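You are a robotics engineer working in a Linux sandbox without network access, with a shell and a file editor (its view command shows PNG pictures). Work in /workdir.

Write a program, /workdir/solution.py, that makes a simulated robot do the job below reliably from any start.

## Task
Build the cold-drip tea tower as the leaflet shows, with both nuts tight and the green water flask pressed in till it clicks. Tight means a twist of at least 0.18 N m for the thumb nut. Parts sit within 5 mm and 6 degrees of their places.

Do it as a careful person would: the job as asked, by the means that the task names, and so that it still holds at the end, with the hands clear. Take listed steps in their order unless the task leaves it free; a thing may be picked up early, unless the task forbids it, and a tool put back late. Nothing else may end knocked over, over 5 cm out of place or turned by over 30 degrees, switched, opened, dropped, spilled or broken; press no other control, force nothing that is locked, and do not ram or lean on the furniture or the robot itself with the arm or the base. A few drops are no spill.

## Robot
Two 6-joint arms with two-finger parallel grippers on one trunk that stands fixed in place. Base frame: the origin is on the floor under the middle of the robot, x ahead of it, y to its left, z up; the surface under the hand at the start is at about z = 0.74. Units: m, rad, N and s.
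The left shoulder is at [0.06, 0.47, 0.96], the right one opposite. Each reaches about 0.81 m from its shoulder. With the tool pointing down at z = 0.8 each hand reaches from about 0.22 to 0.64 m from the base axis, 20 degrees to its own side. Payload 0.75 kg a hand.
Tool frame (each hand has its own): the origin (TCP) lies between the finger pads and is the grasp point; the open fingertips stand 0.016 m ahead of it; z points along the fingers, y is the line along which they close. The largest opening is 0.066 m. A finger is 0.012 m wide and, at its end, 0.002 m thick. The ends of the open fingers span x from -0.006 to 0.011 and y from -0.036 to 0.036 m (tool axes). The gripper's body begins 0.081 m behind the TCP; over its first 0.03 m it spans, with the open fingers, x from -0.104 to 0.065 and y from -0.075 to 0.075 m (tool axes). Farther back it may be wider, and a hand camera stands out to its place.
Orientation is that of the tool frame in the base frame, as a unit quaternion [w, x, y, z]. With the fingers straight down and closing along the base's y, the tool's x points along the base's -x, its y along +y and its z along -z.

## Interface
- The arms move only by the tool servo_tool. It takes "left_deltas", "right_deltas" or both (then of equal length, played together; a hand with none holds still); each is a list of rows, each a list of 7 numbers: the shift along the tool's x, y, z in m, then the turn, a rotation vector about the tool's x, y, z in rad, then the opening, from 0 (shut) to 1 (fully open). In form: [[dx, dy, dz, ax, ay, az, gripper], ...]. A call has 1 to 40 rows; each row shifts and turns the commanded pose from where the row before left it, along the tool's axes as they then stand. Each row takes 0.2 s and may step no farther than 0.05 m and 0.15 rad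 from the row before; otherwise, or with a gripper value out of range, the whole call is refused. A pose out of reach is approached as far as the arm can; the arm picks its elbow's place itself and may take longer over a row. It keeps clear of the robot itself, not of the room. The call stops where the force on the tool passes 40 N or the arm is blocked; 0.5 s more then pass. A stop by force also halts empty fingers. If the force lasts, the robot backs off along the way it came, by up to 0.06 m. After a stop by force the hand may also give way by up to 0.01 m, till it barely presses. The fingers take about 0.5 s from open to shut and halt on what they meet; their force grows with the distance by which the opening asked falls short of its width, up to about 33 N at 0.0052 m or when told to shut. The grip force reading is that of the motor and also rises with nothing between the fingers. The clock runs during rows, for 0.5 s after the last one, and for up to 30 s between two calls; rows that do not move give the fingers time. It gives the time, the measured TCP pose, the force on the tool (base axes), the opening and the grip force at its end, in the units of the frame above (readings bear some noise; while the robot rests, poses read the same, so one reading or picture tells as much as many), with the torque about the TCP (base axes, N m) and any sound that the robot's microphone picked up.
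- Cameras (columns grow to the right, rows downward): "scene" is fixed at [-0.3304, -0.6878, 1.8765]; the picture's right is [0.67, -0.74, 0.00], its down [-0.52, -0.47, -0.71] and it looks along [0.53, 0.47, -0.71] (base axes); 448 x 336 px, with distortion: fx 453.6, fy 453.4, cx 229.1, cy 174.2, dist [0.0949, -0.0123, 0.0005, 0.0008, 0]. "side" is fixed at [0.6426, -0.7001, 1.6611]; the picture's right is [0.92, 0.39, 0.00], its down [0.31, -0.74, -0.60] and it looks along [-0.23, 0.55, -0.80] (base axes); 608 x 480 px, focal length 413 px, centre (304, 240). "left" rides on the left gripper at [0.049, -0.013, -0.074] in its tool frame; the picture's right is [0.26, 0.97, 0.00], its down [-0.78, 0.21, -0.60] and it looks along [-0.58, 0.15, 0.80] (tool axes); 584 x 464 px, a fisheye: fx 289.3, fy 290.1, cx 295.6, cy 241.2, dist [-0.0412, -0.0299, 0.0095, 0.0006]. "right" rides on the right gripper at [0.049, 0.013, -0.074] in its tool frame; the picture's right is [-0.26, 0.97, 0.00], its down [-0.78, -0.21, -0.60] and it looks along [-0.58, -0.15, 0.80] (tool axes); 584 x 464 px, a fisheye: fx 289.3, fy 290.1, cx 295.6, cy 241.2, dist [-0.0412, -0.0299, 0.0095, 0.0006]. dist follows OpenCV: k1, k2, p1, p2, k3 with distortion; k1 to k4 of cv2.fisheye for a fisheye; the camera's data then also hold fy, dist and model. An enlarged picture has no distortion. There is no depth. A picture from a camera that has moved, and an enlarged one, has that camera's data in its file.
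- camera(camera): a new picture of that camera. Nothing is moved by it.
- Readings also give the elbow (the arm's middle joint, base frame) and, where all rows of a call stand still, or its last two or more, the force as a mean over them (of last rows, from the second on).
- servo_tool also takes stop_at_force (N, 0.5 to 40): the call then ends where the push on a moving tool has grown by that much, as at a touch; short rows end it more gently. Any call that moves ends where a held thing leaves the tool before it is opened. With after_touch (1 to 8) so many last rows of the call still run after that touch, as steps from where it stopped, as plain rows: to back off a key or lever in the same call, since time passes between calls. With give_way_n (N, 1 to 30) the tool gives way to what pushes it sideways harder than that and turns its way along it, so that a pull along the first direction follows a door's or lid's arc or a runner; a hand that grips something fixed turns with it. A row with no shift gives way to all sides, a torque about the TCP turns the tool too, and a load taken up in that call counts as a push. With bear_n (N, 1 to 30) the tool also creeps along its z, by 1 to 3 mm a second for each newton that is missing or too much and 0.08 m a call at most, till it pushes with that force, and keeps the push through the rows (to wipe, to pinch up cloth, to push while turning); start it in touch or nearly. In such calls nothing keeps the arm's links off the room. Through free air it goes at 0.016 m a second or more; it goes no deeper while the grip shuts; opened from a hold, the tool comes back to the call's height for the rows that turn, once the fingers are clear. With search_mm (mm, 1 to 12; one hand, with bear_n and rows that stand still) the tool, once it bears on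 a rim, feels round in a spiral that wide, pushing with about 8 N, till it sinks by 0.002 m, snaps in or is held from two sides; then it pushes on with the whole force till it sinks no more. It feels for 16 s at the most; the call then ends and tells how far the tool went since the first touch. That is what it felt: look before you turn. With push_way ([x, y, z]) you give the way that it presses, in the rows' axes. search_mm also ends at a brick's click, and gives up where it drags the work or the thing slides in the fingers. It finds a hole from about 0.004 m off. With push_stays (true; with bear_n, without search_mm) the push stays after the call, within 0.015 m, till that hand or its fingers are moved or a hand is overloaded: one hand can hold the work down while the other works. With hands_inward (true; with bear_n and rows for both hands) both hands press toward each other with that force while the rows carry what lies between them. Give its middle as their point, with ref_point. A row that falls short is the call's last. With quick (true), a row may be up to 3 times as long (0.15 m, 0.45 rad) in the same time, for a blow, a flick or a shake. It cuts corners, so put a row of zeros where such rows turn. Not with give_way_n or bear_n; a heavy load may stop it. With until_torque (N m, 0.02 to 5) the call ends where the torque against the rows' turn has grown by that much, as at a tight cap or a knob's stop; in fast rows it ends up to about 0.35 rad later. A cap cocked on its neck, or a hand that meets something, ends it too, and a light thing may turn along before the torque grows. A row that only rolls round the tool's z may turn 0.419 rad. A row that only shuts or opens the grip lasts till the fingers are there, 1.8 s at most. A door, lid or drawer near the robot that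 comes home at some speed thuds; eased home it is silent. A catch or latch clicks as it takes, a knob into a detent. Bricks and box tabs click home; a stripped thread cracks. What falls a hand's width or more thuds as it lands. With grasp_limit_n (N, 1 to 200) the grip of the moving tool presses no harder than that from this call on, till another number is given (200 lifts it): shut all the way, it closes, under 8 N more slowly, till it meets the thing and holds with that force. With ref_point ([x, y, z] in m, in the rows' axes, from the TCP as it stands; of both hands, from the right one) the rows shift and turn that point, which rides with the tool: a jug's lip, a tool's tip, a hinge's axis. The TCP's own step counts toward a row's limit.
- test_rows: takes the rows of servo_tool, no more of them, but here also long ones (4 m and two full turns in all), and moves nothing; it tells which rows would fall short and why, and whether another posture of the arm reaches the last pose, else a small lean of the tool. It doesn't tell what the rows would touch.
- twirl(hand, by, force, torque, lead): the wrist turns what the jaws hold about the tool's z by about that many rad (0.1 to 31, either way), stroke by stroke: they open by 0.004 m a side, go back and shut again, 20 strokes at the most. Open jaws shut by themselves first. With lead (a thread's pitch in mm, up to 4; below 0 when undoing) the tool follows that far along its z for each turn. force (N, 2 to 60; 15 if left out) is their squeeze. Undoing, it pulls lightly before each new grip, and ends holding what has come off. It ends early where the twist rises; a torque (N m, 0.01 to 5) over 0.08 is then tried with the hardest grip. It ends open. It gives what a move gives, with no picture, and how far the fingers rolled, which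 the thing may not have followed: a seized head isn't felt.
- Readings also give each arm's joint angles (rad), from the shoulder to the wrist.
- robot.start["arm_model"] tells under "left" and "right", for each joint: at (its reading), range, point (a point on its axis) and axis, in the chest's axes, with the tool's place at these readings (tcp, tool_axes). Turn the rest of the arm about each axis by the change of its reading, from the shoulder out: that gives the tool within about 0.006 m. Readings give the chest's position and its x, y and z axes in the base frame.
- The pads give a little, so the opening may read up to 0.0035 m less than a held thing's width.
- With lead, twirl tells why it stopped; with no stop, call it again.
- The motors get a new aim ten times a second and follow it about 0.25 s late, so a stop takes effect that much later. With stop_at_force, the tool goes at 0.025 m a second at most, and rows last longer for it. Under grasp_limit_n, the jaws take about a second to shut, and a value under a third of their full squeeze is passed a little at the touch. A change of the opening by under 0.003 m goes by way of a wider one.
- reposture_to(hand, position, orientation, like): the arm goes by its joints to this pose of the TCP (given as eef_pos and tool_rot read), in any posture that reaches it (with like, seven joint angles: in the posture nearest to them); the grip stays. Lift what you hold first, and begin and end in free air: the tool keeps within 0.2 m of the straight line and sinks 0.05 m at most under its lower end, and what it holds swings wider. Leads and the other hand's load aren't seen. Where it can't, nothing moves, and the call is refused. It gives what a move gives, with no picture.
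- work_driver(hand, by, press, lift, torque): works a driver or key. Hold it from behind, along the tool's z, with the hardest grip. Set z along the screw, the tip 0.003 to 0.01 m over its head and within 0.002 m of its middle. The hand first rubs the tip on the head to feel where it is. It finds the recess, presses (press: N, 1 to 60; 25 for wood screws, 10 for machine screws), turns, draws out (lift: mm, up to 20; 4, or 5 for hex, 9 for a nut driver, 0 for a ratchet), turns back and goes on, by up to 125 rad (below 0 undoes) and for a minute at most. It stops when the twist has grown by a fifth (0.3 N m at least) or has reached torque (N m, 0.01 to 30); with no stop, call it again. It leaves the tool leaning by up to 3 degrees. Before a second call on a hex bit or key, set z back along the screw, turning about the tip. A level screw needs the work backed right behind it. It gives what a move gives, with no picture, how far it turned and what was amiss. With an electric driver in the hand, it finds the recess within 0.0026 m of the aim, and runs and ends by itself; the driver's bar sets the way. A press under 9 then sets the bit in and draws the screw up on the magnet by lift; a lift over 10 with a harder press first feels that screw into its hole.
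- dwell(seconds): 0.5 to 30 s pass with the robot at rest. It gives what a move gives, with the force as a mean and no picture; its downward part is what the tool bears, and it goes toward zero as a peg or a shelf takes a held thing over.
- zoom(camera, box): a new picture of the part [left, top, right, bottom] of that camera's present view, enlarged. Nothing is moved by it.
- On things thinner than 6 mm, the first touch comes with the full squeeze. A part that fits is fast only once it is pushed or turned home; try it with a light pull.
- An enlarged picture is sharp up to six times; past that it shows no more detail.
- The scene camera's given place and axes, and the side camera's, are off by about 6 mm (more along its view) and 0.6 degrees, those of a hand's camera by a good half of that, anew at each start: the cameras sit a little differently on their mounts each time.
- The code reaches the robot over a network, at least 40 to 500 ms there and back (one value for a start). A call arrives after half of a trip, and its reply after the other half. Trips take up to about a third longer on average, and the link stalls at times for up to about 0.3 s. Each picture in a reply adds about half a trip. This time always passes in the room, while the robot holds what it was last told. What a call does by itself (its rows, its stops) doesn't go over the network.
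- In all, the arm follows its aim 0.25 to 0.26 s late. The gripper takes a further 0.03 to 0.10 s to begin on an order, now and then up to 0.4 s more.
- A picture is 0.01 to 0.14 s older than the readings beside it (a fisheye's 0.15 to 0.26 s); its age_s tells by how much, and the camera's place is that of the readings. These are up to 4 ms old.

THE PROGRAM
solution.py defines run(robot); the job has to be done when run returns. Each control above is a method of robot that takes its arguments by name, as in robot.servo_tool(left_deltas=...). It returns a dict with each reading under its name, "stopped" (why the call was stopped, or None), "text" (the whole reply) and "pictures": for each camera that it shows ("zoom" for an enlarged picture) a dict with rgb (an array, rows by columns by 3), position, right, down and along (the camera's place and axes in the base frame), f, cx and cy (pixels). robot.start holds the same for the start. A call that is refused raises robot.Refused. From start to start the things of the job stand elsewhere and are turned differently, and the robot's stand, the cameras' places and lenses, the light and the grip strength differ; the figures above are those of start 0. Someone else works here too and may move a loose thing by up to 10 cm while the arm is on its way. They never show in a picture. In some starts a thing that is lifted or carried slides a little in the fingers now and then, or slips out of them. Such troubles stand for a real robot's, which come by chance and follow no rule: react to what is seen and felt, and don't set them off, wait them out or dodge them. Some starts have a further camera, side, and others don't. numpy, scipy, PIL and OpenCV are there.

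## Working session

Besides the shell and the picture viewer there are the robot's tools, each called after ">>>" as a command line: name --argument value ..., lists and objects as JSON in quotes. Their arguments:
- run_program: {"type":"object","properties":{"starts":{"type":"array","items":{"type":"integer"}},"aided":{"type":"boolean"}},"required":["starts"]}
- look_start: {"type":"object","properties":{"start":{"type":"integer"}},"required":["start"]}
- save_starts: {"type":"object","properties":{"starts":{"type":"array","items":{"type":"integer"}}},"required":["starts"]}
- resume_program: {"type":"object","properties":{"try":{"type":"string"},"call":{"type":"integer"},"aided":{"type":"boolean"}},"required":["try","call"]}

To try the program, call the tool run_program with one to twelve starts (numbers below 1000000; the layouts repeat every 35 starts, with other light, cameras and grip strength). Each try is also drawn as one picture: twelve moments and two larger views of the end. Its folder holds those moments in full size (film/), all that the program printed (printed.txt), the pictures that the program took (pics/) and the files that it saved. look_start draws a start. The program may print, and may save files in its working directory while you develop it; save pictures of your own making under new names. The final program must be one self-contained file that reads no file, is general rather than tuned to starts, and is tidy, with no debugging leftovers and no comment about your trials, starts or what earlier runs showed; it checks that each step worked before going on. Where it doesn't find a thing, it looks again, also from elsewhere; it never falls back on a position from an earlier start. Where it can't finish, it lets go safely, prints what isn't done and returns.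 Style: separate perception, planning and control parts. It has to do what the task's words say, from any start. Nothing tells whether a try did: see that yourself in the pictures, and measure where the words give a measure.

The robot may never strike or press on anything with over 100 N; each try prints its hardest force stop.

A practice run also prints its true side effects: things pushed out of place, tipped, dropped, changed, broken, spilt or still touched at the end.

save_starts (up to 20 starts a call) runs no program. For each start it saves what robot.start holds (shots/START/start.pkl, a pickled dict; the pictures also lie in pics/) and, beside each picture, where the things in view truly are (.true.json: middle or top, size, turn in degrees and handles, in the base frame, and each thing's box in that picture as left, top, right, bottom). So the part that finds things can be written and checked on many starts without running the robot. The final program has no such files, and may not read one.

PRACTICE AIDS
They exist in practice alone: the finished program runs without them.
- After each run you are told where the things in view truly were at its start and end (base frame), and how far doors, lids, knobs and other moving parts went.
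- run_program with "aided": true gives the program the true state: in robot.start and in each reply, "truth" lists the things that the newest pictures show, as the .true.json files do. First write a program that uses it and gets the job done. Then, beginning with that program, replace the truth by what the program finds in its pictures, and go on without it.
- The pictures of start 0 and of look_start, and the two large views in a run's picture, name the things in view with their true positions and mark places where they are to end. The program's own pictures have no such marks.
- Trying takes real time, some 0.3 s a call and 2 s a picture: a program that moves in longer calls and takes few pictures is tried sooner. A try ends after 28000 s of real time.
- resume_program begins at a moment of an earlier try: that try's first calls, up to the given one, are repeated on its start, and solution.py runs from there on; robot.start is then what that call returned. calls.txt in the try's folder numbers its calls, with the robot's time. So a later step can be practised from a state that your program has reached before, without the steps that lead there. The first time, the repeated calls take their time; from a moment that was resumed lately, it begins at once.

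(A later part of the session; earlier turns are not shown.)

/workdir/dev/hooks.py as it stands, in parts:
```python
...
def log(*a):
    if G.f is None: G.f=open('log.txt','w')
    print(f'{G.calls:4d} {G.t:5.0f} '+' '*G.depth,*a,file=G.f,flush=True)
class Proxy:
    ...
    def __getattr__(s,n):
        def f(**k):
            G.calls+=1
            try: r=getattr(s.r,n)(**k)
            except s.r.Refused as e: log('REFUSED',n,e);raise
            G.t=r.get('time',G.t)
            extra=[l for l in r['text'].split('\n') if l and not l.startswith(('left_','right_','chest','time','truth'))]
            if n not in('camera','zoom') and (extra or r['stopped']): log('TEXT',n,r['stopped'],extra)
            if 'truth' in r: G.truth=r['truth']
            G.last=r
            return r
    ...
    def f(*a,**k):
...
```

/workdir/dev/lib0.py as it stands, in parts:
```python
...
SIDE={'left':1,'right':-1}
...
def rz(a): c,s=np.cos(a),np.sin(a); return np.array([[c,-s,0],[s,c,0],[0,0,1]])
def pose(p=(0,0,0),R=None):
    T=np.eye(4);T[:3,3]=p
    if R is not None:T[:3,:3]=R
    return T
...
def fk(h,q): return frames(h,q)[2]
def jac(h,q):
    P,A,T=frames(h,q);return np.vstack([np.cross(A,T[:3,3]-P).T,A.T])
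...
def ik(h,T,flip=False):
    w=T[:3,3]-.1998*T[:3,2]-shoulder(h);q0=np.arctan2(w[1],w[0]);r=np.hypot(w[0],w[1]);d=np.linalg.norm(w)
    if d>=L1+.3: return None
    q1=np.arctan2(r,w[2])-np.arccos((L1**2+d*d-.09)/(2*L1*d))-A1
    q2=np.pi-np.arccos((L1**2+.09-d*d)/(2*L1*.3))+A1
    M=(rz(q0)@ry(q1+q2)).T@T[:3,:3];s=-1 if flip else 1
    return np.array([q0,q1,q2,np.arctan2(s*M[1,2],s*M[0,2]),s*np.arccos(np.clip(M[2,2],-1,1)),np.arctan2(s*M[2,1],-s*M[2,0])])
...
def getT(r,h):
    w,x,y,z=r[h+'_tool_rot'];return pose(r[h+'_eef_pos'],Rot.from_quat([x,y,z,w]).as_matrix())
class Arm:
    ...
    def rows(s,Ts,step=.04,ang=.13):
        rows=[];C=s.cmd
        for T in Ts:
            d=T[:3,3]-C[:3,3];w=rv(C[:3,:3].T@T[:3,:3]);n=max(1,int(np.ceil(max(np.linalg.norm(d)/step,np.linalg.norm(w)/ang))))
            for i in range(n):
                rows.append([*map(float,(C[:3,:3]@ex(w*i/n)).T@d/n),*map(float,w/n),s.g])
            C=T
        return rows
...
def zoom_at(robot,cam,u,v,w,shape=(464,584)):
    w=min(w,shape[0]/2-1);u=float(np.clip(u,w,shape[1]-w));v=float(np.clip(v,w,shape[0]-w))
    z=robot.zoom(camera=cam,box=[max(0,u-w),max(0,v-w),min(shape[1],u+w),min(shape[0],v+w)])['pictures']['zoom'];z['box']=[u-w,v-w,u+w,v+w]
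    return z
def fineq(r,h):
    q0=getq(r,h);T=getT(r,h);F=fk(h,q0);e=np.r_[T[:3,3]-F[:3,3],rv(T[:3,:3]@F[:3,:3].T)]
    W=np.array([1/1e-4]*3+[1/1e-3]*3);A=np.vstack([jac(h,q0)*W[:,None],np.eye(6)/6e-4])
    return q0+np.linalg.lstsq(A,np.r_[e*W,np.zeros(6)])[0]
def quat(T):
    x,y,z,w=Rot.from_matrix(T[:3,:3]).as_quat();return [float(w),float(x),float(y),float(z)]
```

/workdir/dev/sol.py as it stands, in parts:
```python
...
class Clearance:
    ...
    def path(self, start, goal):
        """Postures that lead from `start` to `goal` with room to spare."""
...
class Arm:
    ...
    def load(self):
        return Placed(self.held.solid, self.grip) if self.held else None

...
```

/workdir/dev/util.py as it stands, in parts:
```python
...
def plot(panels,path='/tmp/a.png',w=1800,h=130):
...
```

```bash
cd /workdir && cut -c1-220 runs/010_start12/log.txt; wc -l dev/sol.py
```

```text
   1     3   TEXT servo_tool None ["right joints allow a turn about the tool's z of: [2.967, -2.967]"]
   1     3  travel r 1 dq [-12.6 -16.7  -0.6  13.6   1.   -7. ]
   2     6   TEXT servo_tool None ["left joints allow a turn about the tool's z of: [2.793, -3.316]"]
   2     6  travel l 1 dq [  7.1  -8.2  -1.7 -12.6  -7.2   8.9]
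   4     9   TEXT servo_tool None ["left joints allow a turn about the tool's z of: [2.443, -3.491]"]
   4     9  travel l 1 dq [  4.5  -5.8  -3.  -10.2  -4.9   2.5]
   6    11   TEXT servo_tool None ["left joints allow a turn about the tool's z of: [1.396, -4.538]"]
   6    11  travel l 1 dq [ 10.5  -0.1   7.2 -17.5 -10.9   6.1]
   8    13   TEXT servo_tool None ["left joints allow a turn about the tool's z of: [1.745, -4.189]"]
   8    13  travel l 1 dq [  9.5  -5.    2.6 -18.1 -11.1   5.2]
  10    15   TEXT servo_tool None ["left joints allow a turn about the tool's z of: [1.396, -4.538]"]
  10    15  travel l 1 dq [  1.6   3.3 -22.1  -6.5   6.6   0.2]
  12    19   TEXT servo_tool None ["left joints allow a turn about the tool's z of: [1.047, -4.887]"]
  12    19  travel l 1 dq [ 2.2  2.1 -7.  -6.6  7.2 10.3]
  14    22   TEXT servo_tool None ["left joints allow a turn about the tool's z of: [3.142, -2.793]"]
  14    22  travel l 1 dq [  1.1  -4.1 -12.3  -6.    2.4  -1.4]
  16    26   TEXT servo_tool None ["left joints allow a turn about the tool's z of: [4.712, -1.396]"]
  16    26  travel l 1 dq [ 1.2  2.8 -9.9 -7.3  1.9  7.2]
  18    29   TEXT servo_tool None ["left joints allow a turn about the tool's z of: [2.967, -2.967]"]
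  18    29  travel l 1 dq [ 1.3 -7.5 -7.3 -6.2 -2.3  6. ]
  20    32   TEXT servo_tool None ["left joints allow a turn about the tool's z of: [3.316, -2.618]"]
  20    32  travel l 1 dq [  1.7  -1.6 -15.4  -2.9   3.9   0.8]
  22    36   TEXT servo_tool None ["left joints allow a turn about the tool's z of: [4.014, -1.92]"]
  22    36  travel l 1 dq [ -1.  -21.1  -0.2   7.4   1.5  -7.3]
  24    41   TEXT servo_tool None ["left joints allow a turn about the tool's z of: [2.094, -3.84]"]
  24    41  travel l 1 dq [  9.   -0.8  -0.8 -24.6  15.6  11.5]
  26    43   TEXT servo_tool None ["left joints allow a turn about the tool's z of: [2.967, -2.967]"]
  26    43  travel l 1 dq [ 28.9 -12.5   5.7 -33.2  -8.1  24. ]
  27    46   TEXT servo_tool None ["right joints allow a turn about the tool's z of: [3.142, -2.793]"]
  27    46  travel r 1 dq [ -6.  -12.   -2.1  10.4   1.2  -7.1]
  29    48   TEXT servo_tool None ["right joints allow a turn about the tool's z of: [3.491, -2.443]"]
  29    48  travel r 1 dq [-2.1 -4.6 -2.8  6.6  0.4  0.2]
  31    50   TEXT servo_tool None ["right joints allow a turn about the tool's z of: [4.538, -1.396]"]
  31    50  travel r 1 dq [-7.1 -0.7 -1.  12.2 -1.3 -1.6]
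  33    52   TEXT servo_tool None ["right joints allow a turn about the tool's z of: [4.189, -1.745]"]
  33    52  travel r 1 dq [ -5.4 -10.4  10.2  11.5 -10.8  -5.4]
  35    55   TEXT servo_tool None ["right joints allow a turn about the tool's z of: [4.538, -1.396]"]
  35    55  travel r 1 dq [ -1.   -1.5 -12.    5.9   4.8  -2.2]
  37    58   TEXT servo_tool None ["right joints allow a turn about the tool's z of: [4.887, -1.047]"]
  37    58  travel r 1 dq [-0.9 -6.8  3.1  5.3 -6.2 -3.5]
  39    61   TEXT servo_tool None ["right joints allow a turn about the tool's z of: [2.793, -3.142]"]
  39    61  travel r 1 dq [ 1.7 -3.3 -8.9  1.5  7.3 -4.2]
  41    65   TEXT servo_tool None ["right joints allow a turn about the tool's z of: [1.396, -4.712]"]
  41    65  travel r 1 dq [ 1.3  0.8 -5.1 -5.3  4.4  0.8]
  43    69   TEXT servo_tool None ["right joints allow a turn about the tool's z of: [2.967, -2.967]"]
  43    69  travel r 1 dq [ 3.  -7.4 -0.9 -0.6 -5.   7.1]
  45    71   TEXT servo_tool None ["right joints allow a turn about the tool's z of: [2.618, -3.316]"]
  45    71  travel r 1 dq [-2.9 -7.  -1.7  4.5 -1.7 -0.3]
  47    76   TEXT servo_tool None ["right joints allow a turn about the tool's z of: [1.92, -4.014]"]
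  47    76  travel r 1 dq [ 10.2 -20.   -3.3  -9.5   9.6   8.3]
  49    80   TEXT servo_tool None ["right joints allow a turn about the tool's z of: [3.84, -2.094]"]
  49    80  travel r 1 dq [-2.6 -6.9  4.6 16.2  2.9 -4.8]
  50    80   confirm squar True [0.8, 1300.0] [ 0.4 -0.1 -0.1 -0.1  0.7  9.7] [ 443.4 -211.6  745.9]
  50    80   confirm post True [0.78, 1204.0] [ 0.1 -0.2 -0.3  0.   0.8 -0.2] [440.1  97.3 750.6]
  50    80   confirm post True [0.75, 959.0] [ 0.4  0.3 -0.2 -0.  -0.   1.3] [440.4 159.5 750.8]
  50    80   confirm lid True [0.69, 367.0] [ 0.4 -0.5 -0.  -0.1  0.  33.7] [ 524.4 -437.   753.5]
  50    80   confirm ball True [0.95, 120.0] [ 0.2 -0.1 -0.  -0.   0.  -0.9] [ 608.2 -109.6  753.5]
  50    80   confirm dish True [0.47, 447.0] [0.9 0.  0.  0.1 0.1 0.1] [ 311.9 -120.   746. ]
  50    80   confirm funnel True [0.65, 634.0] [-0.1 -0.4 -0.1  0.  -0.1  6.5] [517.9 367.1 749.9]
  50    80   confirm sieve True [0.62, 964.0] [  0.1  -0.1  -0.1  -0.6  -0.2 -71.8] [345.6 373.5 768.9]
  50    80   confirm plinth True [0.64, 1737.0] [ -0.   -0.1  -0.2  -0.9   1.  -13.5] [480.5 -42.1 754.8]
  50    80   confirm carafe True [0.8, 516.0] [   0.7   -0.9   -0.1   -0.4   -0.3 -183. ] [571.2 239.2 782.4]
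  50    80   confirm chamber True [0.63, 418.0] [ -1.1  -0.8  -0.   -0.3   0.3 401.5] [311.4 239.2 777.5]
  50    80   confirm nut True [0.56, 312.0] [ 1.4  0.  -0.  -0.  -0.  15.1] [306.4  24.  753. ]
  50    80   confirm nut True [0.61, 241.0] [ 0.7 -1.1 -0.  -0.  -0.   6.6] [380.7  31.9 753. ]
  50    80   confirm round True [0.74, 1023.0] [ 1.4 -0.1 -0.1 -0.4  0.8  2. ] [ 669.4 -309.1  745.9]
  50    80   confirm dripper True [0.49, 727.0] [  0.3  -0.2   0.   -0.    0.  -97. ] [ 387.8 -417.2  760. ]
  50    80   confirm flask True [0.62, 667.0] [   1.4   -0.1   -0.    -0.    -0.  -398.1] [ 666.4 -417.1  784. ]
  50    80   confirm spreader True [0.59, 465.0] [-0.5  0.   0.   0.   0.1  0.6] [ 289.5 -240.   748.5]
  50    80  missing []
  50    80  CHECKPOINT STEP post real 84 cpu 34
  50    80   plan l c0.8 t-10 at [418  98 759] q[-0.7  0.9  1.1 -0.2  1.3 -0.6] > l c1.5 t80 at [ 482 -102  864] q[-0.7  1.1  0.9 -1.8  0.8  2.1] True
  51   114    TEXT servo_tool None ["left joints allow a turn about the tool's z of: [3.665, -2.269]"]
  51   114   travel l 1 dq [ -0.5 -12.8   5.6  -4.6  -7.8   1.8]
  52   114   confirm post True [0.87, 317.0] [-0.3  0.1  0.   0.2  0.2 -0. ] [439.9  97.4 750.6]
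  52   114   square l miss [ -0.6   2.2 -56.   13.3   8.   -1.5]
  53   115     TEXT servo_tool None ["left joints allow a turn about the tool's z of: [3.665, -2.269]"]
  53   115    . shift l [-2.  1.  0.] went [0.7 0.1 0. ] F [-1.4 -0.2  0.6]
  54   116     TEXT servo_tool None ["left joints allow a turn about the tool's z of: [3.665, -2.269]"]
  54   116    . shift l [-2.6  1.4  0. ] went [-1.8  0.2 -3.1] F [ 3.5 -0.1  0.9]
  55   117     TEXT servo_tool None ["left joints allow a turn about the tool's z of: [3.665, -2.269]"]
  55   117    . shift l [ -0.3   0.4 -15. ] went [ 1.6  0.  -7.3] F [ 0.9 -0.9  1.3]
  55   117   lower l miss [ -1.3   2.4 -45.6  20.5  16.3   3.2] F [ 0.1 -1.3  1.3]
  55   117   SETBACK do the fingers don't get round the post
  55   117  Traceback (most recent call last):
  File "/workdir/dev/hooks.py", line 105, in run
    try: body(job) if body else job.run()
                                ~~~~~~~^^
  File "/workdir/dev/sol.py", line 1965, in run
    self.do(step)
    ~~~~~~~^^^^^^
  File "/workdir/dev/hooks.py", line 34, in f
    try: r=old(*a,**k)
           ~~~^^^^^^^^
  File "/workdir/dev/sol.py", line 1954, in do
    self.hands.take(thing, take)
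    ~~~~~~~~~~~~~~~^^^^^^^^^^^^^
  File "/workdir/dev/sol.py", line 1815, in take
    raise Setback(f"the fingers don't get round the {thing.kind.name}")
sol.Setback: the fingers don't get round the post

  55   117  CHECKPOINT END real 97 cpu 34
1969 dev/sol.py
```

```bash
cd /workdir && sed -i "s/('left_','right_','chest','time','truth')/('left_','right_','chest','time','truth','left joints allow','right joints allow')/" dev/hooks.py && cat > solution.py <<'EOF'
import sys; sys.path.insert(0,'/workdir/dev')
from lib0 import *
def run(robot):
    rng=np.random.default_rng(0);A={h:Arm(robot,h) for h in SIDE};log=[]
    def go(tag,f):
        kw={}
        for h,a in A.items():
            Ts=f(h,a.cmd);kw[h+'_deltas']=a.rows(Ts);a.cmd=Ts[-1]
        r=robot.servo_tool(**kw);r.pop('pictures',0);log.append(dict(tag=tag,r=r,cmd={h:A[h].cmd for h in A}))
    for Q in ({'right':np.array([.5,.35,1.45,-.3,.8,.3]),'left':np.array([-0.7,1.0,0.95,-1.8,0.8,2.1])},{'right':np.array([.6,.1,1.3,-.9,1.1,.8]),'left':np.array([-0.5,0.5,1.2,-0.2,1.4,-0.6])}):
        Q['left'][1]=min(Q['left'][1],.8);Q['left'][0]=-.45
        for h in SIDE:
            T=fk(h,Q[h]);robot.reposture_to(hand=h,position=T[:3,3].tolist(),orientation=quat(T));A[h].cmd=T
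        go('new',lambda h,C:[C])
        v=np.zeros(3)
        for k in range(90):
            if k%3==0: v=rng.normal(0,[1.3e-3,1.3e-3,1e-3])
            z=[-6e-3,-2e-3,0,8e-3,0,-1e-3][k//7%6]
            go('s',lambda h,C:[pose(v+[0,0,z])@C])
    pickle.dump(log,open('log.pkl','wb'))
EOF
```

```text
(no output)
```

>>> run_program --starts '[12,3,9]' --aided true

```text
start 12: the program ran to its end; ended at 151 s after 186 calls; force stops 0; side effects: none; picture: runs/011_start12/film.png
truly, at the start (base frame, m): tower post middle [0.441, 0.09, 0.751], turned -92.0 degrees; tower post middle [0.442, 0.152, 0.751], turned -92.0 degrees; square-holed shelf middle [0.441, -0.219, 0.746], turned -8.0 degrees; round-holed shelf middle [0.666, -0.319, 0.746], turned -2.0 degrees; glass carafe middle [0.575, 0.23, 0.782], turned 151.0 degrees; china funnel middle [0.524, 0.36, 0.75], turned -11.0 degrees; leaf chamber middle [0.314, 0.234, 0.777], turned -116.0 degrees; tall sieve middle [0.35, 0.368, 0.769], turned -74.0 degrees; rolled tea ball middle [0.608, -0.119, 0.754], turned 166.0 degrees; drip spreader middle [0.287, -0.245, 0.748], turned -104.0 degrees; brass dripper middle [0.383, -0.429, 0.76], turned 11.0 degrees; walnut lid middle [0.519, -0.446, 0.753], turned 31.0 degrees; thumb nut middle [0.38, 0.026, 0.753], turned 85.0 degrees; thumb nut middle [0.305, 0.019, 0.753], turned -164.0 degrees; green water flask middle [0.66, -0.428, 0.784], turned -151.0 degrees; tiny dish middle [0.31, -0.125, 0.746], turned -90.0 degrees
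truly, at the end (base frame, m): tower post middle [0.441, 0.09, 0.751], turned -92.0 degrees; tower post middle [0.442, 0.152, 0.751], turned -92.0 degrees; square-holed shelf middle [0.441, -0.219, 0.746], turned -8.0 degrees; round-holed shelf middle [0.666, -0.319, 0.746], turned -2.0 degrees; glass carafe middle [0.575, 0.23, 0.782], turned 151.0 degrees; china funnel middle [0.524, 0.36, 0.75], turned -11.0 degrees; leaf chamber middle [0.314, 0.234, 0.777], turned -116.0 degrees; tall sieve middle [0.35, 0.368, 0.769], turned -74.0 degrees; rolled tea ball middle [0.608, -0.119, 0.754], turned 166.0 degrees; drip spreader middle [0.287, -0.245, 0.748], turned -104.0 degrees; brass dripper middle [0.383, -0.429, 0.76], turned 11.0 degrees; walnut lid middle [0.519, -0.446, 0.753], turned 31.0 degrees; thumb nut middle [0.38, 0.026, 0.753], turned 85.0 degrees; thumb nut middle [0.305, 0.019, 0.753], turned -164.0 degrees; green water flask middle [0.66, -0.428, 0.784], turned -151.0 degrees; tower leaflet middle [0.756, 0.171, 0.873], turned -93.0 degrees

start 3: the program ran to its end; ended at 169 s after 186 calls; force stops 0; side effects: none; picture: runs/011_start3/film.png
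truly, at the start (base frame, m): tower post middle [0.454, 0.045, 0.751], turned -92.0 degrees; tower post middle [0.418, 0.11, 0.751], turned -85.0 degrees; square-holed shelf middle [0.593, -0.257, 0.746], turned 4.0 degrees; round-holed shelf middle [0.549, -0.345, 0.746], turned 3.0 degrees; glass carafe middle [0.657, 0.18, 0.782], turned -52.0 degrees; china funnel middle [0.535, 0.195, 0.75], turned -84.0 degrees; leaf chamber middle [0.587, 0.303, 0.777], turned 26.0 degrees; tall sieve middle [0.446, 0.277, 0.769], turned -1.0 degrees; rolled tea ball middle [0.371, -0.11, 0.754], turned -156.0 degrees; drip spreader middle [0.405, -0.303, 0.748], turned -51.0 degrees; brass dripper middle [0.37, -0.562, 0.76], turned -71.0 degrees; walnut lid middle [0.374, -0.461, 0.753], turned 127.0 degrees; thumb nut middle [0.425, -0.022, 0.753], turned -157.0 degrees; thumb nut middle [0.319, -0.089, 0.753], turned -20.0 degrees; green water flask middle [0.509, -0.488, 0.784], turned -9.0 degrees; tiny dish middle [0.36, -0.175, 0.746], turned -90.0 degrees
truly, at the end (base frame, m): tower post middle [0.454, 0.045, 0.751], turned -92.0 degrees; tower post middle [0.418, 0.11, 0.751], turned -85.0 degrees; square-holed shelf middle [0.593, -0.257, 0.746], turned 4.0 degrees; round-holed shelf middle [0.549, -0.345, 0.746], turned 3.0 degrees; glass carafe middle [0.657, 0.18, 0.782], turned -52.0 degrees; china funnel middle [0.535, 0.195, 0.75], turned -84.0 degrees; leaf chamber middle [0.587, 0.303, 0.777], turned 26.0 degrees; tall sieve middle [0.446, 0.277, 0.769], turned -1.0 degrees; rolled tea ball middle [0.371, -0.11, 0.754], turned -156.0 degrees; drip spreader middle [0.405, -0.303, 0.748], turned -51.0 degrees; brass dripper middle [0.37, -0.562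, 0.76], turned -71.0 degrees; walnut lid middle [0.374, -0.461, 0.753], turned 127.0 degrees; thumb nut middle [0.425, -0.022, 0.753], turned -157.0 degrees; thumb nut middle [0.319, -0.089, 0.753], turned -20.0 degrees; green water flask middle [0.509, -0.488, 0.784], turned -9.0 degrees; marble plinth middle [0.53, -0.1, 0.755], turned -90.0 degrees

start 9: the program ran to its end; ended at 215 s after 186 calls; force stops 0; side effects: none; picture: runs/011_start9/film.png
truly, at the start (base frame, m): tower post middle [0.442, 0.193, 0.751], turned -90.0 degrees; tower post middle [0.437, 0.252, 0.751], turned -89.0 degrees; square-holed shelf middle [0.49, -0.141, 0.746], turned 2.0 degrees; round-holed shelf middle [0.508, -0.24, 0.746], turned 13.0 degrees; glass carafe middle [0.284, 0.507, 0.782], turned 118.0 degrees; china funnel middle [0.361, 0.366, 0.75], turned -96.0 degrees; leaf chamber middle [0.458, 0.324, 0.777], turned 132.0 degrees; tall sieve middle [0.398, 0.542, 0.769], turned -66.0 degrees; rolled tea ball middle [0.288, 0.123, 0.754], turned 142.0 degrees; drip spreader middle [0.285, -0.294, 0.748], turned 148.0 degrees; brass dripper middle [0.261, -0.175, 0.76], turned 20.0 degrees; walnut lid middle [0.505, -0.353, 0.753], turned 9.0 degrees; thumb nut middle [0.316, -0.095, 0.753], turned 118.0 degrees; thumb nut middle [0.284, 0.305, 0.753], turned 152.0 degrees; green water flask middle [0.668, -0.217, 0.784], turned -56.0 degrees; tiny dish middle [0.31, -0.025, 0.746], turned -90.0 degrees
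truly, at the end (base frame, m): tower post middle [0.442, 0.193, 0.751], turned -90.0 degrees; tower post middle [0.437, 0.252, 0.751], turned -89.0 degrees; square-holed shelf middle [0.49, -0.141, 0.746], turned 2.0 degrees; round-holed shelf middle [0.508, -0.24, 0.746], turned 13.0 degrees; glass carafe middle [0.284, 0.507, 0.782], turned 118.0 degrees; china funnel middle [0.361, 0.366, 0.75], turned -96.0 degrees; leaf chamber middle [0.458, 0.324, 0.777], turned 132.0 degrees; tall sieve middle [0.398, 0.542, 0.769], turned -66.0 degrees; rolled tea ball middle [0.288, 0.123, 0.754], turned 142.0 degrees; drip spreader middle [0.285, -0.294, 0.748], turned 148.0 degrees; brass dripper middle [0.261, -0.175, 0.76], turned 20.0 degrees; walnut lid middle [0.505, -0.353, 0.753], turned 9.0 degrees; thumb nut middle [0.316, -0.095, 0.753], turned 118.0 degrees; thumb nut middle [0.284, 0.305, 0.753], turned 152.0 degrees; green water flask middle [0.668, -0.217, 0.784], turned -56.0 degrees; marble plinth middle [0.48, 0.05, 0.755], turned -90.0 degrees
```

```bash
cd /workdir && cat > /tmp/t.py <<'EOF'
from lib0 import *
import util,glob
P=[]
for run in sorted(glob.glob('runs/011*')):
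    log=pickle.load(open(run+'/log.pkl','rb'))
    for h in SIDE:
      for seg in (log[1:91],log[92:]):
        q=np.array([fineq(e['r'],h) for e in seg]);c=np.array([ik(h,e['cmd'][h],q[0,4]<0) for e in seg])
        r=(c-q)*1e3
        print(run,h,np.round(q[0],1),'half',np.round((np.percentile(r,95,0)-np.percentile(r,5,0))/2,1),'mid',np.round((np.percentile(r,95,0)+np.percentile(r,5,0))/2,1))
        if len(P)<12 and seg[0] is log[1]: P+=[(f'{h}{j}',[(c[:,j]-c[:,j].mean())*1e3,(q[:,j]-q[:,j].mean())*1e3,r[:,j]-r[:,j].mean()]) for j in range(6)]
util.plot(P,w=1400,h=100)
EOF
./p /tmp/t.py
```

```text
runs/011_start12 left [-0.5  0.8  1.   1.3 -0.8 -1. ] half [ 3.1 25.7 12.   5.5  5.3  6.6] mid [ -0.4 -29.1 -10.4  -3.1  -1.2  -6.9]
runs/011_start12 left [-0.4  0.5  1.2  2.9 -1.4  2.5] half [ 3.3 17.7  8.5  2.6  6.3  3.8] mid [  0.2 -29.   -3.2  -2.6   2.1   3.2]
runs/011_start12 right [ 0.5  0.4  1.5 -0.3  0.8  0.3] half [ 3.1 20.2  9.8  3.8  5.8  6.5] mid [  0.5 -23.6  -4.8  -2.6  -3.8   1.6]
runs/011_start12 right [ 0.6  0.1  1.3 -0.9  1.1  0.8] half [ 3.2 15.7  9.9  3.6  5.8  4.6] mid [  0.9 -20.3  -5.2  -7.5  -0.1   4.8]
runs/011_start3 left [-0.5  0.8  1.   1.3 -0.8 -1. ] half [ 3.7 22.7 11.9  5.9  5.   7.8] mid [  0.1 -26.  -12.3  -4.4  -2.8  -5.5]
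runs/011_start3 left [-0.4  0.5  1.2  2.9 -1.4  2.5] half [ 3.8 20.1  7.7  2.5  4.6  4.9] mid [ -0.9 -25.8  -1.5  -0.8   3.2   1.7]
runs/011_start3 right [ 0.5  0.4  1.5 -0.3  0.8  0.3] half [ 3.1 21.2 10.6  3.7  5.3  5.4] mid [  1.8 -26.   -3.7  -7.2  -4.6   6.5]
runs/011_start3 right [ 0.6  0.1  1.3 -0.9  1.1  0.8] half [ 3.  17.1 12.8  4.2  6.2  5.5] mid [ -0.6 -23.6  -5.7  -3.   -2.   -1.6]
runs/011_start9 left [-0.5  0.8  1.   1.3 -0.8 -1. ] half [ 4.1 23.5 14.4  6.7  5.   8.6] mid [  0.1 -28.6 -10.3  -1.1  -0.7  -7.6]
runs/011_start9 left [-0.5  0.5  1.2  2.9 -1.4  2.5] half [ 4.2 17.5 11.   4.3  6.4  7.1] mid [ -0.7 -28.8  -2.3  -1.4   3.6   0.9]
runs/011_start9 right [ 0.5  0.4  1.5 -0.3  0.8  0.3] half [ 3.3 21.7  9.4  3.3  6.3  4.2] mid [ -0.  -25.1  -3.6  -1.3  -5.8  -2.1]
runs/011_start9 right [ 0.6  0.1  1.3 -0.9  1.1  0.8] half [ 4.4 17.9 10.6  4.2  6.3  5.6] mid [  1.  -19.7  -6.9  -7.    0.4   2.7]
```

View /tmp/a.png

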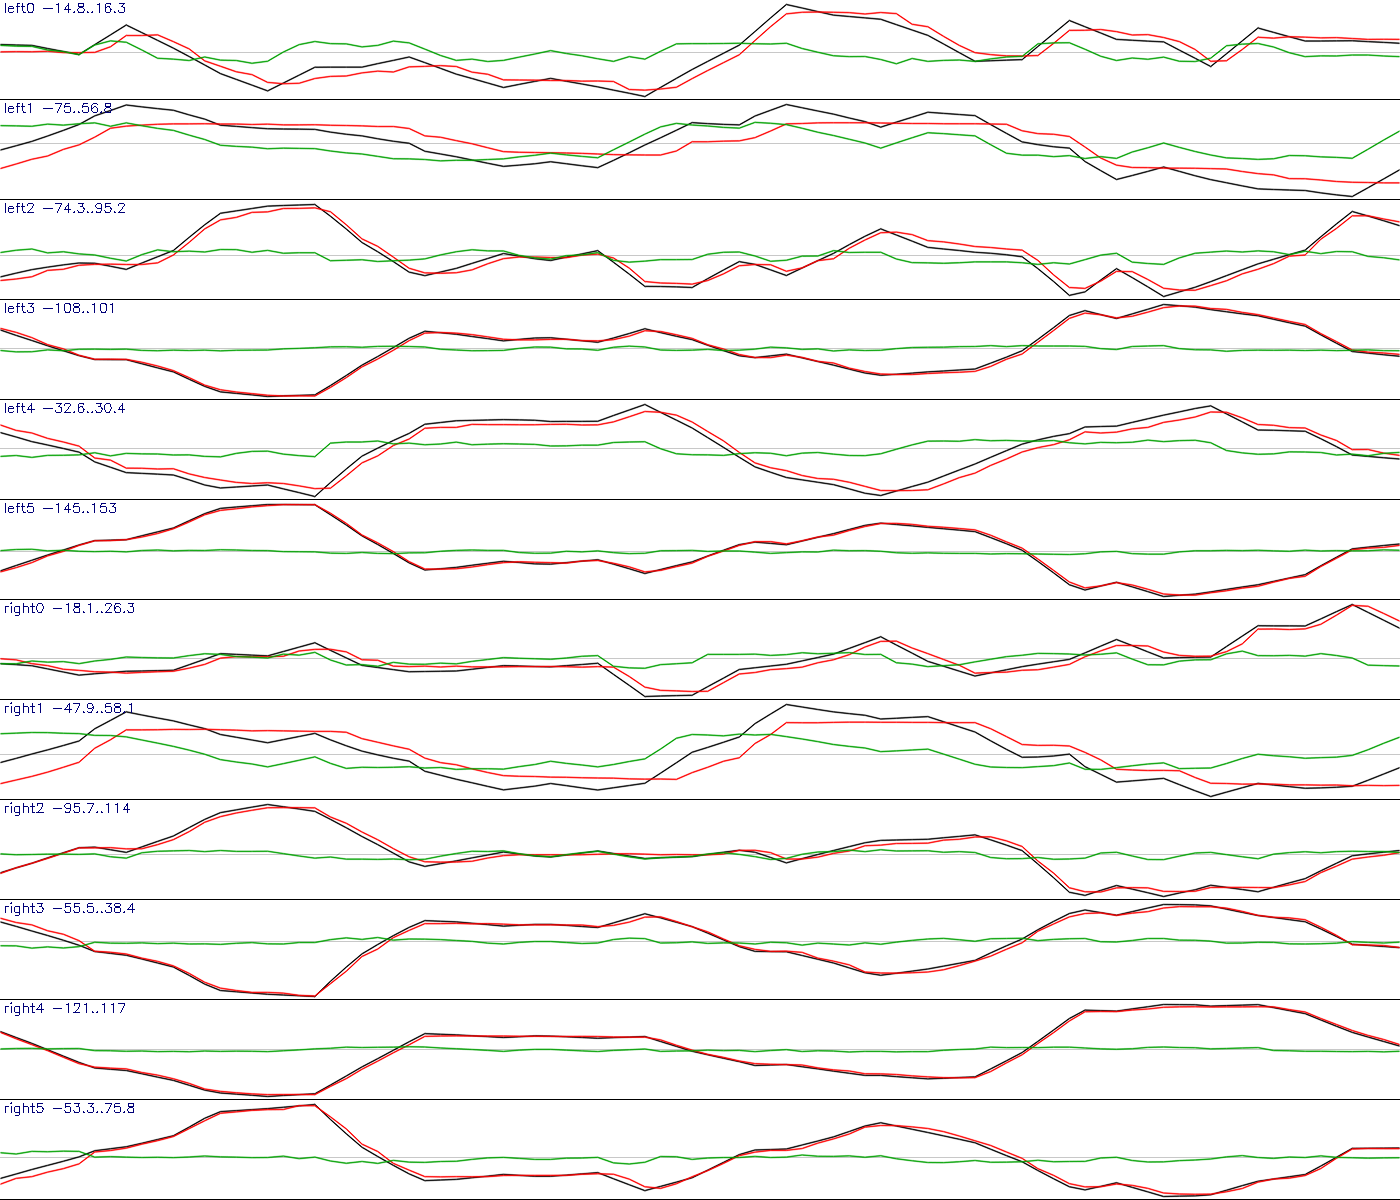

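```bash
cd /workdir && cat > /tmp/t.py <<'EOF'
from lib0 import *
import util,glob
from scipy.optimize import minimize
D=[]
for run in sorted(glob.glob('runs/011*')):
    log=pickle.load(open(run+'/log.pkl','rb'))
    for h in SIDE:
      for seg in (log[0:91],log[91:]):
        q=np.array([fineq(e['r'],h) for e in seg]);c=np.array([ik(h,e['cmd'][h],q[0,4]<0) for e in seg])
        D.append((q*1e3,c*1e3,np.array([rz(x[0]).T@jac(h,x)[:3] for x in q])))
q,c,J=[np.array(x).swapaxes(0,1) for x in zip(*D)]
def sim(f,g,soft,creep):
    lead=np.zeros_like(q[0]);E=[]
    for k in range(1,len(q)):
        dc=c[k]-c[k-1];dq=q[k]-q[k-1];l=lead+dc
        pred=l-np.clip(l,-f,f)
        l2=np.clip(l,-f,f);pred=pred+soft*(l2-lead)*np.clip(np.sign(dc)*(l2+lead)/2/f,0,1)+creep*(l2/f)**3
        E.append(dq-pred)
        lead=np.clip(l2+g*(dq-pred),-f,f)
    return np.array(E)[8:]
def rep(*p):
    E=sim(*p);X=np.einsum('kdij,kdj->kdi',J[9:],E);print(E.std((0,1)).round(2),X.std((0,1)).round(2),np.percentile(abs(X),95,(0,1)).round(2))
rep(1e-6,0,0,0)
for mask in([1,0,0,0],[1,1,0,0],[1,1,0,1],[1,1,1,1]):
    P=np.array([[3,18,9,4,5,5],[.5]*6,[.1]*6,[.1]*6],float)*np.array(mask)[:,None]
    for j in range(6):
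        def cost(x):
            Q=P.copy();Q[:,j]=x*mask;return (sim(*Q)[...,j]**2).mean()
        P[:,j]=minimize(cost,P[:,j],method='Nelder-Mead',options=dict(xatol=.01,fatol=.001)).x*mask
    print(P.round(2));rep(*P)
k=0
print(np.c_[np.diff(c[:45,k,:3],axis=0),np.diff(q[:45,k,:3],axis=0),(c-q)[1:45,k,:3]][:,[0,3,6,1,4,7,2,5,8]].round(1))
EOF
./p /tmp/t.py
```

```text
[1.45 4.29 4.84 1.79 2.12 2.55] [0.9  0.73 2.49] [1.9  1.62 5.65]
[[ 2.72 19.1   7.61  2.61  4.05  3.12]
 [ 0.    0.    0.    0.    0.    0.  ]
 [ 0.   -0.    0.    0.    0.    0.  ]
 [ 0.   -0.    0.    0.    0.    0.  ]]
[0.78 1.39 2.44 1.19 1.25 1.77] [0.41 0.38 1.02] [0.84 0.84 2.27]
[[ 2.79 19.14  8.03  2.87  4.15  3.45]
 [-0.36  0.13 -0.43 -0.44 -0.36 -0.41]
 [ 0.    0.   -0.    0.    0.    0.  ]
 [ 0.    0.    0.   -0.    0.    0.  ]]
[0.76 1.38 2.36 1.15 1.21 1.7 ] [0.4  0.37 0.98] [0.79 0.78 2.07]
[[ 2.91 19.22  8.34  2.97  4.33  3.58]
 [-0.48  0.14 -0.54 -0.51 -0.53 -0.47]
 [ 0.    0.   -0.    0.   -0.    0.  ]
 [ 0.16  0.11  0.29  0.14  0.2   0.15]]
[0.75 1.38 2.35 1.15 1.2  1.69] [0.4  0.37 0.98] [0.78 0.79 2.15]
[[ 3.02 19.88  8.24  3.21  4.51  3.77]
 [-0.51  0.19 -0.52 -0.64 -0.58 -0.57]
 [ 0.2   0.14 -0.04  0.09  0.05  0.12]
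 [ 0.13  0.12  0.3   0.23  0.25  0.26]]
[0.75 1.38 2.35 1.15 1.2  1.69] [0.4  0.37 0.97] [0.8  0.8  2.15]
[[ -0.2  -0.    1.9   5.7   2.5  -6.3   7.4  -0.1  -2.9]
 [ -0.2   0.1   1.6   6.    6.4  -6.7   6.9   2.8   1.3]
 [ -0.2  -0.1   1.5   6.3   6.8  -7.2   6.4   4.1   3.6]
 [ -1.    0.2   0.3   7.8   4.7  -4.1   4.6  11.8  -3.6]
 [ -1.   -0.5  -0.2   8.1   9.5  -5.6   4.    1.9  -1.5]
 [ -1.    0.   -1.3   8.3   6.4  -3.6   3.5   7.6  -5.5]
 [  3.3   0.1   2.   12.4  11.1  -2.4  -0.5   1.4  -7.5]
 [  3.3   1.9   3.4   7.7  12.7  -7.3  -5.5   0.6 -13.6]
 [  3.3   3.8   2.9   7.8   3.   -2.4  -5.7  -0.7 -18.7]
 [ -2.6   0.    0.3  -2.6   1.5  -6.6  11.8   0.   -6.9]
 [ -2.6   0.2  -2.4  -2.5   1.3 -10.3  11.6   2.8   1.8]
 [ -2.6  -2.3  -2.8  -2.3   0.5 -13.2  11.3  14.7  -1.5]
 [ -2.9  -2.4  -3.2  -6.7   0.  -19.9  24.2  23.1  -0.4]
 [ -2.9  -4.1  -2.   -6.2   0.1 -26.1  23.4  25.   -2. ]
 [ -2.9  -1.8  -3.1  -8.7  -0.3 -34.5  21.2  16.6   2.6]
 [ -1.9  -1.8  -3.2  -1.7  -0.  -36.1   4.4   4.6   2.4]
 [ -1.9  -1.   -4.2  -1.7  -0.6 -37.2   4.3   9.3  -2.5]
 [ -1.9  -2.6  -3.5  -1.7   0.6 -39.4   4.3   0.9   0.9]
 [  2.7  -0.4  -0.4  -0.3  -1.2 -38.5   1.1   6.3  -4.3]
 [  2.7   0.2   2.1  -0.3   0.  -38.9   1.    0.1  -3.4]
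 [  2.7   1.6   3.2  -0.3   0.1 -39.3   1.    1.   -3.3]
 [  0.    0.7   2.5  -4.   -0.6 -42.7 -21.9  -7.1 -18.1]
 [  0.    0.1   2.4  -3.1  -0.4 -45.3 -23.3 -24.1 -17.3]
 [  0.    1.    1.4  -2.2  -0.5 -47.  -24.9 -25.9 -16.4]
 [  1.1   0.6   1.9  -4.2  -0.9 -50.4 -17.1 -13.9 -19.6]
 [  1.1  -0.3   3.3  -3.6  -0.2 -53.8 -18.2 -19.7 -18.1]
 [  1.1   1.7   2.7  -2.9  -2.8 -53.9 -19.4 -20.6 -16.9]
 [ -1.9   0.2   0.6 -11.5 -10.6 -54.8  -6.3  -8.6 -14.6]
 [ -1.9   0.2  -1.5  -4.   -2.  -56.7   6.7  -0.7  -7.3]
 [ -1.9  -0.3  -3.2  -3.9  -4.8 -55.9   6.6   0.9  -1.6]
 [ -1.5  -1.9  -2.8  -4.6  -4.6 -56.    9.2   5.4   2.2]
 [ -1.5  -0.7  -3.6  -4.6  -5.7 -54.9   9.1  11.2   0.2]
 [ -1.5  -1.9  -3.2  -4.5  -5.5 -53.9   9.    9.4  -0.2]
 [  1.   -0.1  -2.1   1.9  -0.9 -51.1  -4.8   3.1  -8.1]
 [  1.   -0.1  -1.    1.9  -0.4 -48.8  -4.8  -0.1 -12.9]
 [  1.   -0.1   0.1   2.9  -0.2 -45.7  -3.2  -0.9 -15.1]
 [ -1.    0.   -0.9  -2.9  -0.4 -48.2   6.1  -0.3  -8.7]
 [ -1.   -0.2  -1.6  -2.8  -0.5 -50.5   6.    4.8  -7.4]
 [ -1.    0.   -2.6  -2.8  -0.9 -52.4   6.    1.8  -3.2]
 [ -1.1  -0.2  -3.5  10.5  -0.9 -40.9 -21.4  -7.1 -17.5]
 [ -1.1  -2.7  -1.9  10.8  -0.4 -29.7 -22.  -18.7 -20.8]
 [ -1.1  -0.2  -2.7  11.1  -0.1 -18.5 -22.6 -24.7 -18.7]
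 [  3.1   0.4  -0.1  10.4  -0.1  -8.   -0.1  -2.9 -16. ]
 [  3.    0.6   2.4  10.7   5.8  -3.1  -0.7  -0.7 -16. ]]
```

```bash
cd /workdir && cat > /tmp/t.py <<'EOF'
from lib0 import *
np.set_printoptions(precision=1)
log=pickle.load(open('runs/009_start0/log.pkl','rb'))
for h in SIDE:
  for tag in('c0','still'):
    L=[e for e in log if e['tag']==tag]
    print(h,tag);print(np.diff([getT(e['r'],h)[:3,3] for e in L],axis=0).T*1e3)
print(open('runs/011_start12/calls.txt').read()[:1500])
log=pickle.load(open('runs/011_start12/log.pkl','rb'));print(log[3]['r']['text'])
EOF
./p /tmp/t.py
```

```text
left c0
[[ 0.   0.  -0.1  0.  -0.3  0.  -0.1  0.  -0.5 -0.1 -0.1 -0.1 -0.1 -0.1 -0.2  0.   0.   0.2  0.1  0.   0.1  0.   0.1  0.   0.1  0.1  0.1  0.4  0.1  0.2  0.1]
 [ 0.   0.   0.   0.   0.  -0.1  0.   0.1 -0.6  0.   0.  -0.1  0.   0.   0.   0.   0.   0.1 -0.1  0.1 -0.2  0.3  0.1  0.3 -0.1  0.   0.1  0.3  0.   0.1  0. ]
 [ 0.  -0.1 -0.1 -0.1 -1.5 -0.1 -0.1 -1.6 -1.8  0.   0.   0.   0.   0.   0.3  0.2  0.3  0.4  1.4  0.4  0.4  1.7  0.3  0.2  1.7  0.2  0.3  2.3  0.5  0.3  0.1]]
left still
[[-0.1  0.  -0.1 -0.1  0.  -0.1  0.   0.  -0.1]
 [ 0.   0.   0.1  0.   0.   0.   0.   0.   0. ]
 [ 0.  -0.3  0.   0.   0.   0.  -0.1  0.   0.1]]
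right c0
[[ 0.   0.  -0.2 -0.4 -0.6 -1.4 -0.1 -0.4 -0.7 -0.3 -0.7 -0.2 -0.1  0.  -0.3  0.1  1.   0.2  0.4  0.2  1.   0.5  0.8  0.1  0.8  0.2  1.   0.1  0.7  0.2  0.9]
 [-0.1  0.  -0.2  0.2  0.2 -1.   0.  -0.2  0.   0.1  0.1  0.2  0.   0.1 -0.1  0.1  0.4  0.   0.2  0.   0.2 -0.9  0.4  0.   0.2 -0.1 -0.1  0.   0.1  0.  -0.3]
 [ 0.   0.  -0.3 -0.3 -0.5 -2.7  0.  -1.  -1.2 -0.1 -1.4  0.   0.1  0.3  0.2  0.4  1.   0.5  0.9  0.4  1.7  0.5  1.3  0.2  1.3  0.2  2.2  0.1  1.2  0.1  1.2]]
right still
[[ 0.   0.   0.1  0.   0.  -0.1  0.   0.   0. ]
 [ 0.  -0.1  0.   0.  -0.1  0.1  0.   0.  -0.1]
 [-0.3 -0.2 -0.3 -0.2 -0.3 -0.1 -0.2 -0.1 -0.2]]
1 3.5 s reposture_to
2 5.0 s reposture_to
3 5.7 s servo_tool
4 6.5 s servo_tool
5 7.3 s servo_tool
6 8.1 s servo_tool
7 8.8 s servo_tool
8 9.6 s servo_tool
9 10.4 s servo_tool
10 11.2 s servo_tool
11 11.9 s servo_tool
12 12.7 s servo_tool
13 13.5 s servo_tool
14 14.3 s servo_tool
15 15.1 s servo_tool
16 15.8 s servo_tool
17 16.6 s servo_tool
18 17.4 s servo_tool
19 18.2 s servo_tool
20 19.0 s servo_tool
21 19.7 s servo_tool
22 20.5 s servo_tool
23 21.3 s servo_tool
24 22.1 s servo_tool
25 22.8 s servo_tool
26 23.6 s servo_tool
27 24.4 s servo_tool
28 25.2 s servo_tool
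29 25.9 s servo_tool
30 26.7 s servo_tool
31 27.5 s servo_tool
32 28.3 s servo_tool
33 29.0 s servo_tool
34 29.8 s servo_tool
35 30.6 s servo_tool
36 31.4 s servo_tool
37 32.1 s servo_tool
38 32.9 s servo_tool
39 33.7 s servo_tool
40 34.5 s servo_tool
41 35.3 s servo_tool
42 36.0 s servo_tool
43 36.8 s servo_tool
44 37.7 s servo_tool
45 38.5 s servo_tool
46 39.2 s servo_tool
47 40.0 s servo_tool
48 40.8 s servo_tool
49 41.6 s servo_tool
50 42.4 s servo_tool
51 43.1 s servo_tool
52 43.9 s servo_tool
53 44.7 s servo_tool
54 45.5 s servo_tool
55 46.2 s servo_tool
56 47.0 s servo_tool
57 47.8 s servo_tool
58 48.6 s servo_tool
59 49.3 s servo_tool
60 50.1 s servo_tool
61 50.9 s servo_tool
62 51.7 s servo_tool
63 52.5 s servo_tool
64 53.2 s servo_tool
65 54.0 s servo_tool
66 54.8 s servo_tool
67 55.5 s servo_tool
68 56.3 s servo_tool
69 57.1 s servo_tool
70 57.9 s servo_tool
71 58.7 s servo_tool
72 59.4 s servo_tool
7
time: 8.1
left_eef_pos: [0.6262, 0.0407, 1.0586]
left_tool_rot: [0.632, 0.467, 0.519, -0.336]
left_force: [0.6, -0.6, 1.4]
left_moment: [0.04, 0.03, 0.11]
left_finger_gap: 0.0657
left_grasp_force: 0.1
left_joint angles: [0.452, 0.826, 0.0, 0.967, -1.316, -0.801, 0.991]
left_elbow: [0.2927, 0.3569, 1.1204]
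right_eef_pos: [0.5666, -0.2409, 0.9692]
right_tool_rot: [0.291, -0.169, 0.942, -0.017]
right_force: [1.9, 0.4, 0.8]
right_moment: [-0.02, 0.11, -0.06]
right_finger_gap: 0.0657
right_grasp_force: 0.0
right_joint angles: [0.499, 0.367, 0.0, 1.487, -0.305, 0.756, 0.307]
right_elbow: [0.2052, -0.3929, 1.2197]
left joints allow a turn about the tool's z of: [4.014, -1.92]
right joints allow a turn about the tool's z of: [2.618, -3.316]
chest position: [0.0001, 0.0003, 0.9599]
chest axes: [[1.0, 0.0, 0.0], [0.0, 1.0, 0.0], [0.0, 0.0, 1.0]]
```

```bash
cd /workdir && cat > /tmp/t.py <<'EOF'
from lib0 import *
import util
np.set_printoptions(precision=1)
log=pickle.load(open('runs/009_start0/log.pkl','rb'))
P=[]
for h in SIDE:
    q=np.array([fineq(e['r'],h) for e in log]);c=np.array([ik(h,e['cmd'][h],q[0,4]<0) for e in log])
    P+=[(f'{h}{j}',[(c[:,j]-c[0,j])*1e3,(q[:,j]-c[0,j])*1e3]) for j in range(6)]
    print((q-c)[-10:]*1e3)
util.plot(P,w=1800,h=100)
EOF
./p /tmp/t.py
```

```text
[[  1.6  31.8   3.7 -10.5   0.8  10. ]
 [  1.3  31.7   4.   -9.1   1.    9.7]
 [  1.6  30.9   4.2  -5.    0.9   0.5]
 [  1.4  30.3   4.8  -8.4   0.3  10. ]
 [  1.1  30.1   5.3  -5.3   0.1   6.3]
 [  1.1  30.    5.2  -5.3   0.1   6.3]
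 [  1.   29.8   5.2  -6.8   0.1   6.6]
 [  1.1  29.3   5.6  -3.6   1.    2.9]
 [  0.9  28.7   6.4  -5.2   1.1   9.6]
 [  0.9  28.2   6.1  -7.    1.5   6.7]]
[[ 0.3 10.4 -3.8  7.3 11.3 -7.5]
 [ 0.2 10.7 -3.7  7.4 11.5 -7.5]
 [-0.1 11.4 -1.   1.8  5.6  4. ]
 [ 0.2 11.6 -1.3  1.9  7.3  2.4]
 [ 0.2 12.  -1.6  2.3  4.3  0.5]
 [ 0.6 11.6 -0.7  2.6  5.  -2.6]
 [ 0.3 11.7 -0.4  4.4  6.  -2.5]
 [ 0.6 12.  -0.3  0.3  6.2  9.3]
 [ 0.4 11.7 -0.3  0.5 10.1  2.7]
 [ 0.4 12.3 -0.7  0.6  8.   7.7]]
```

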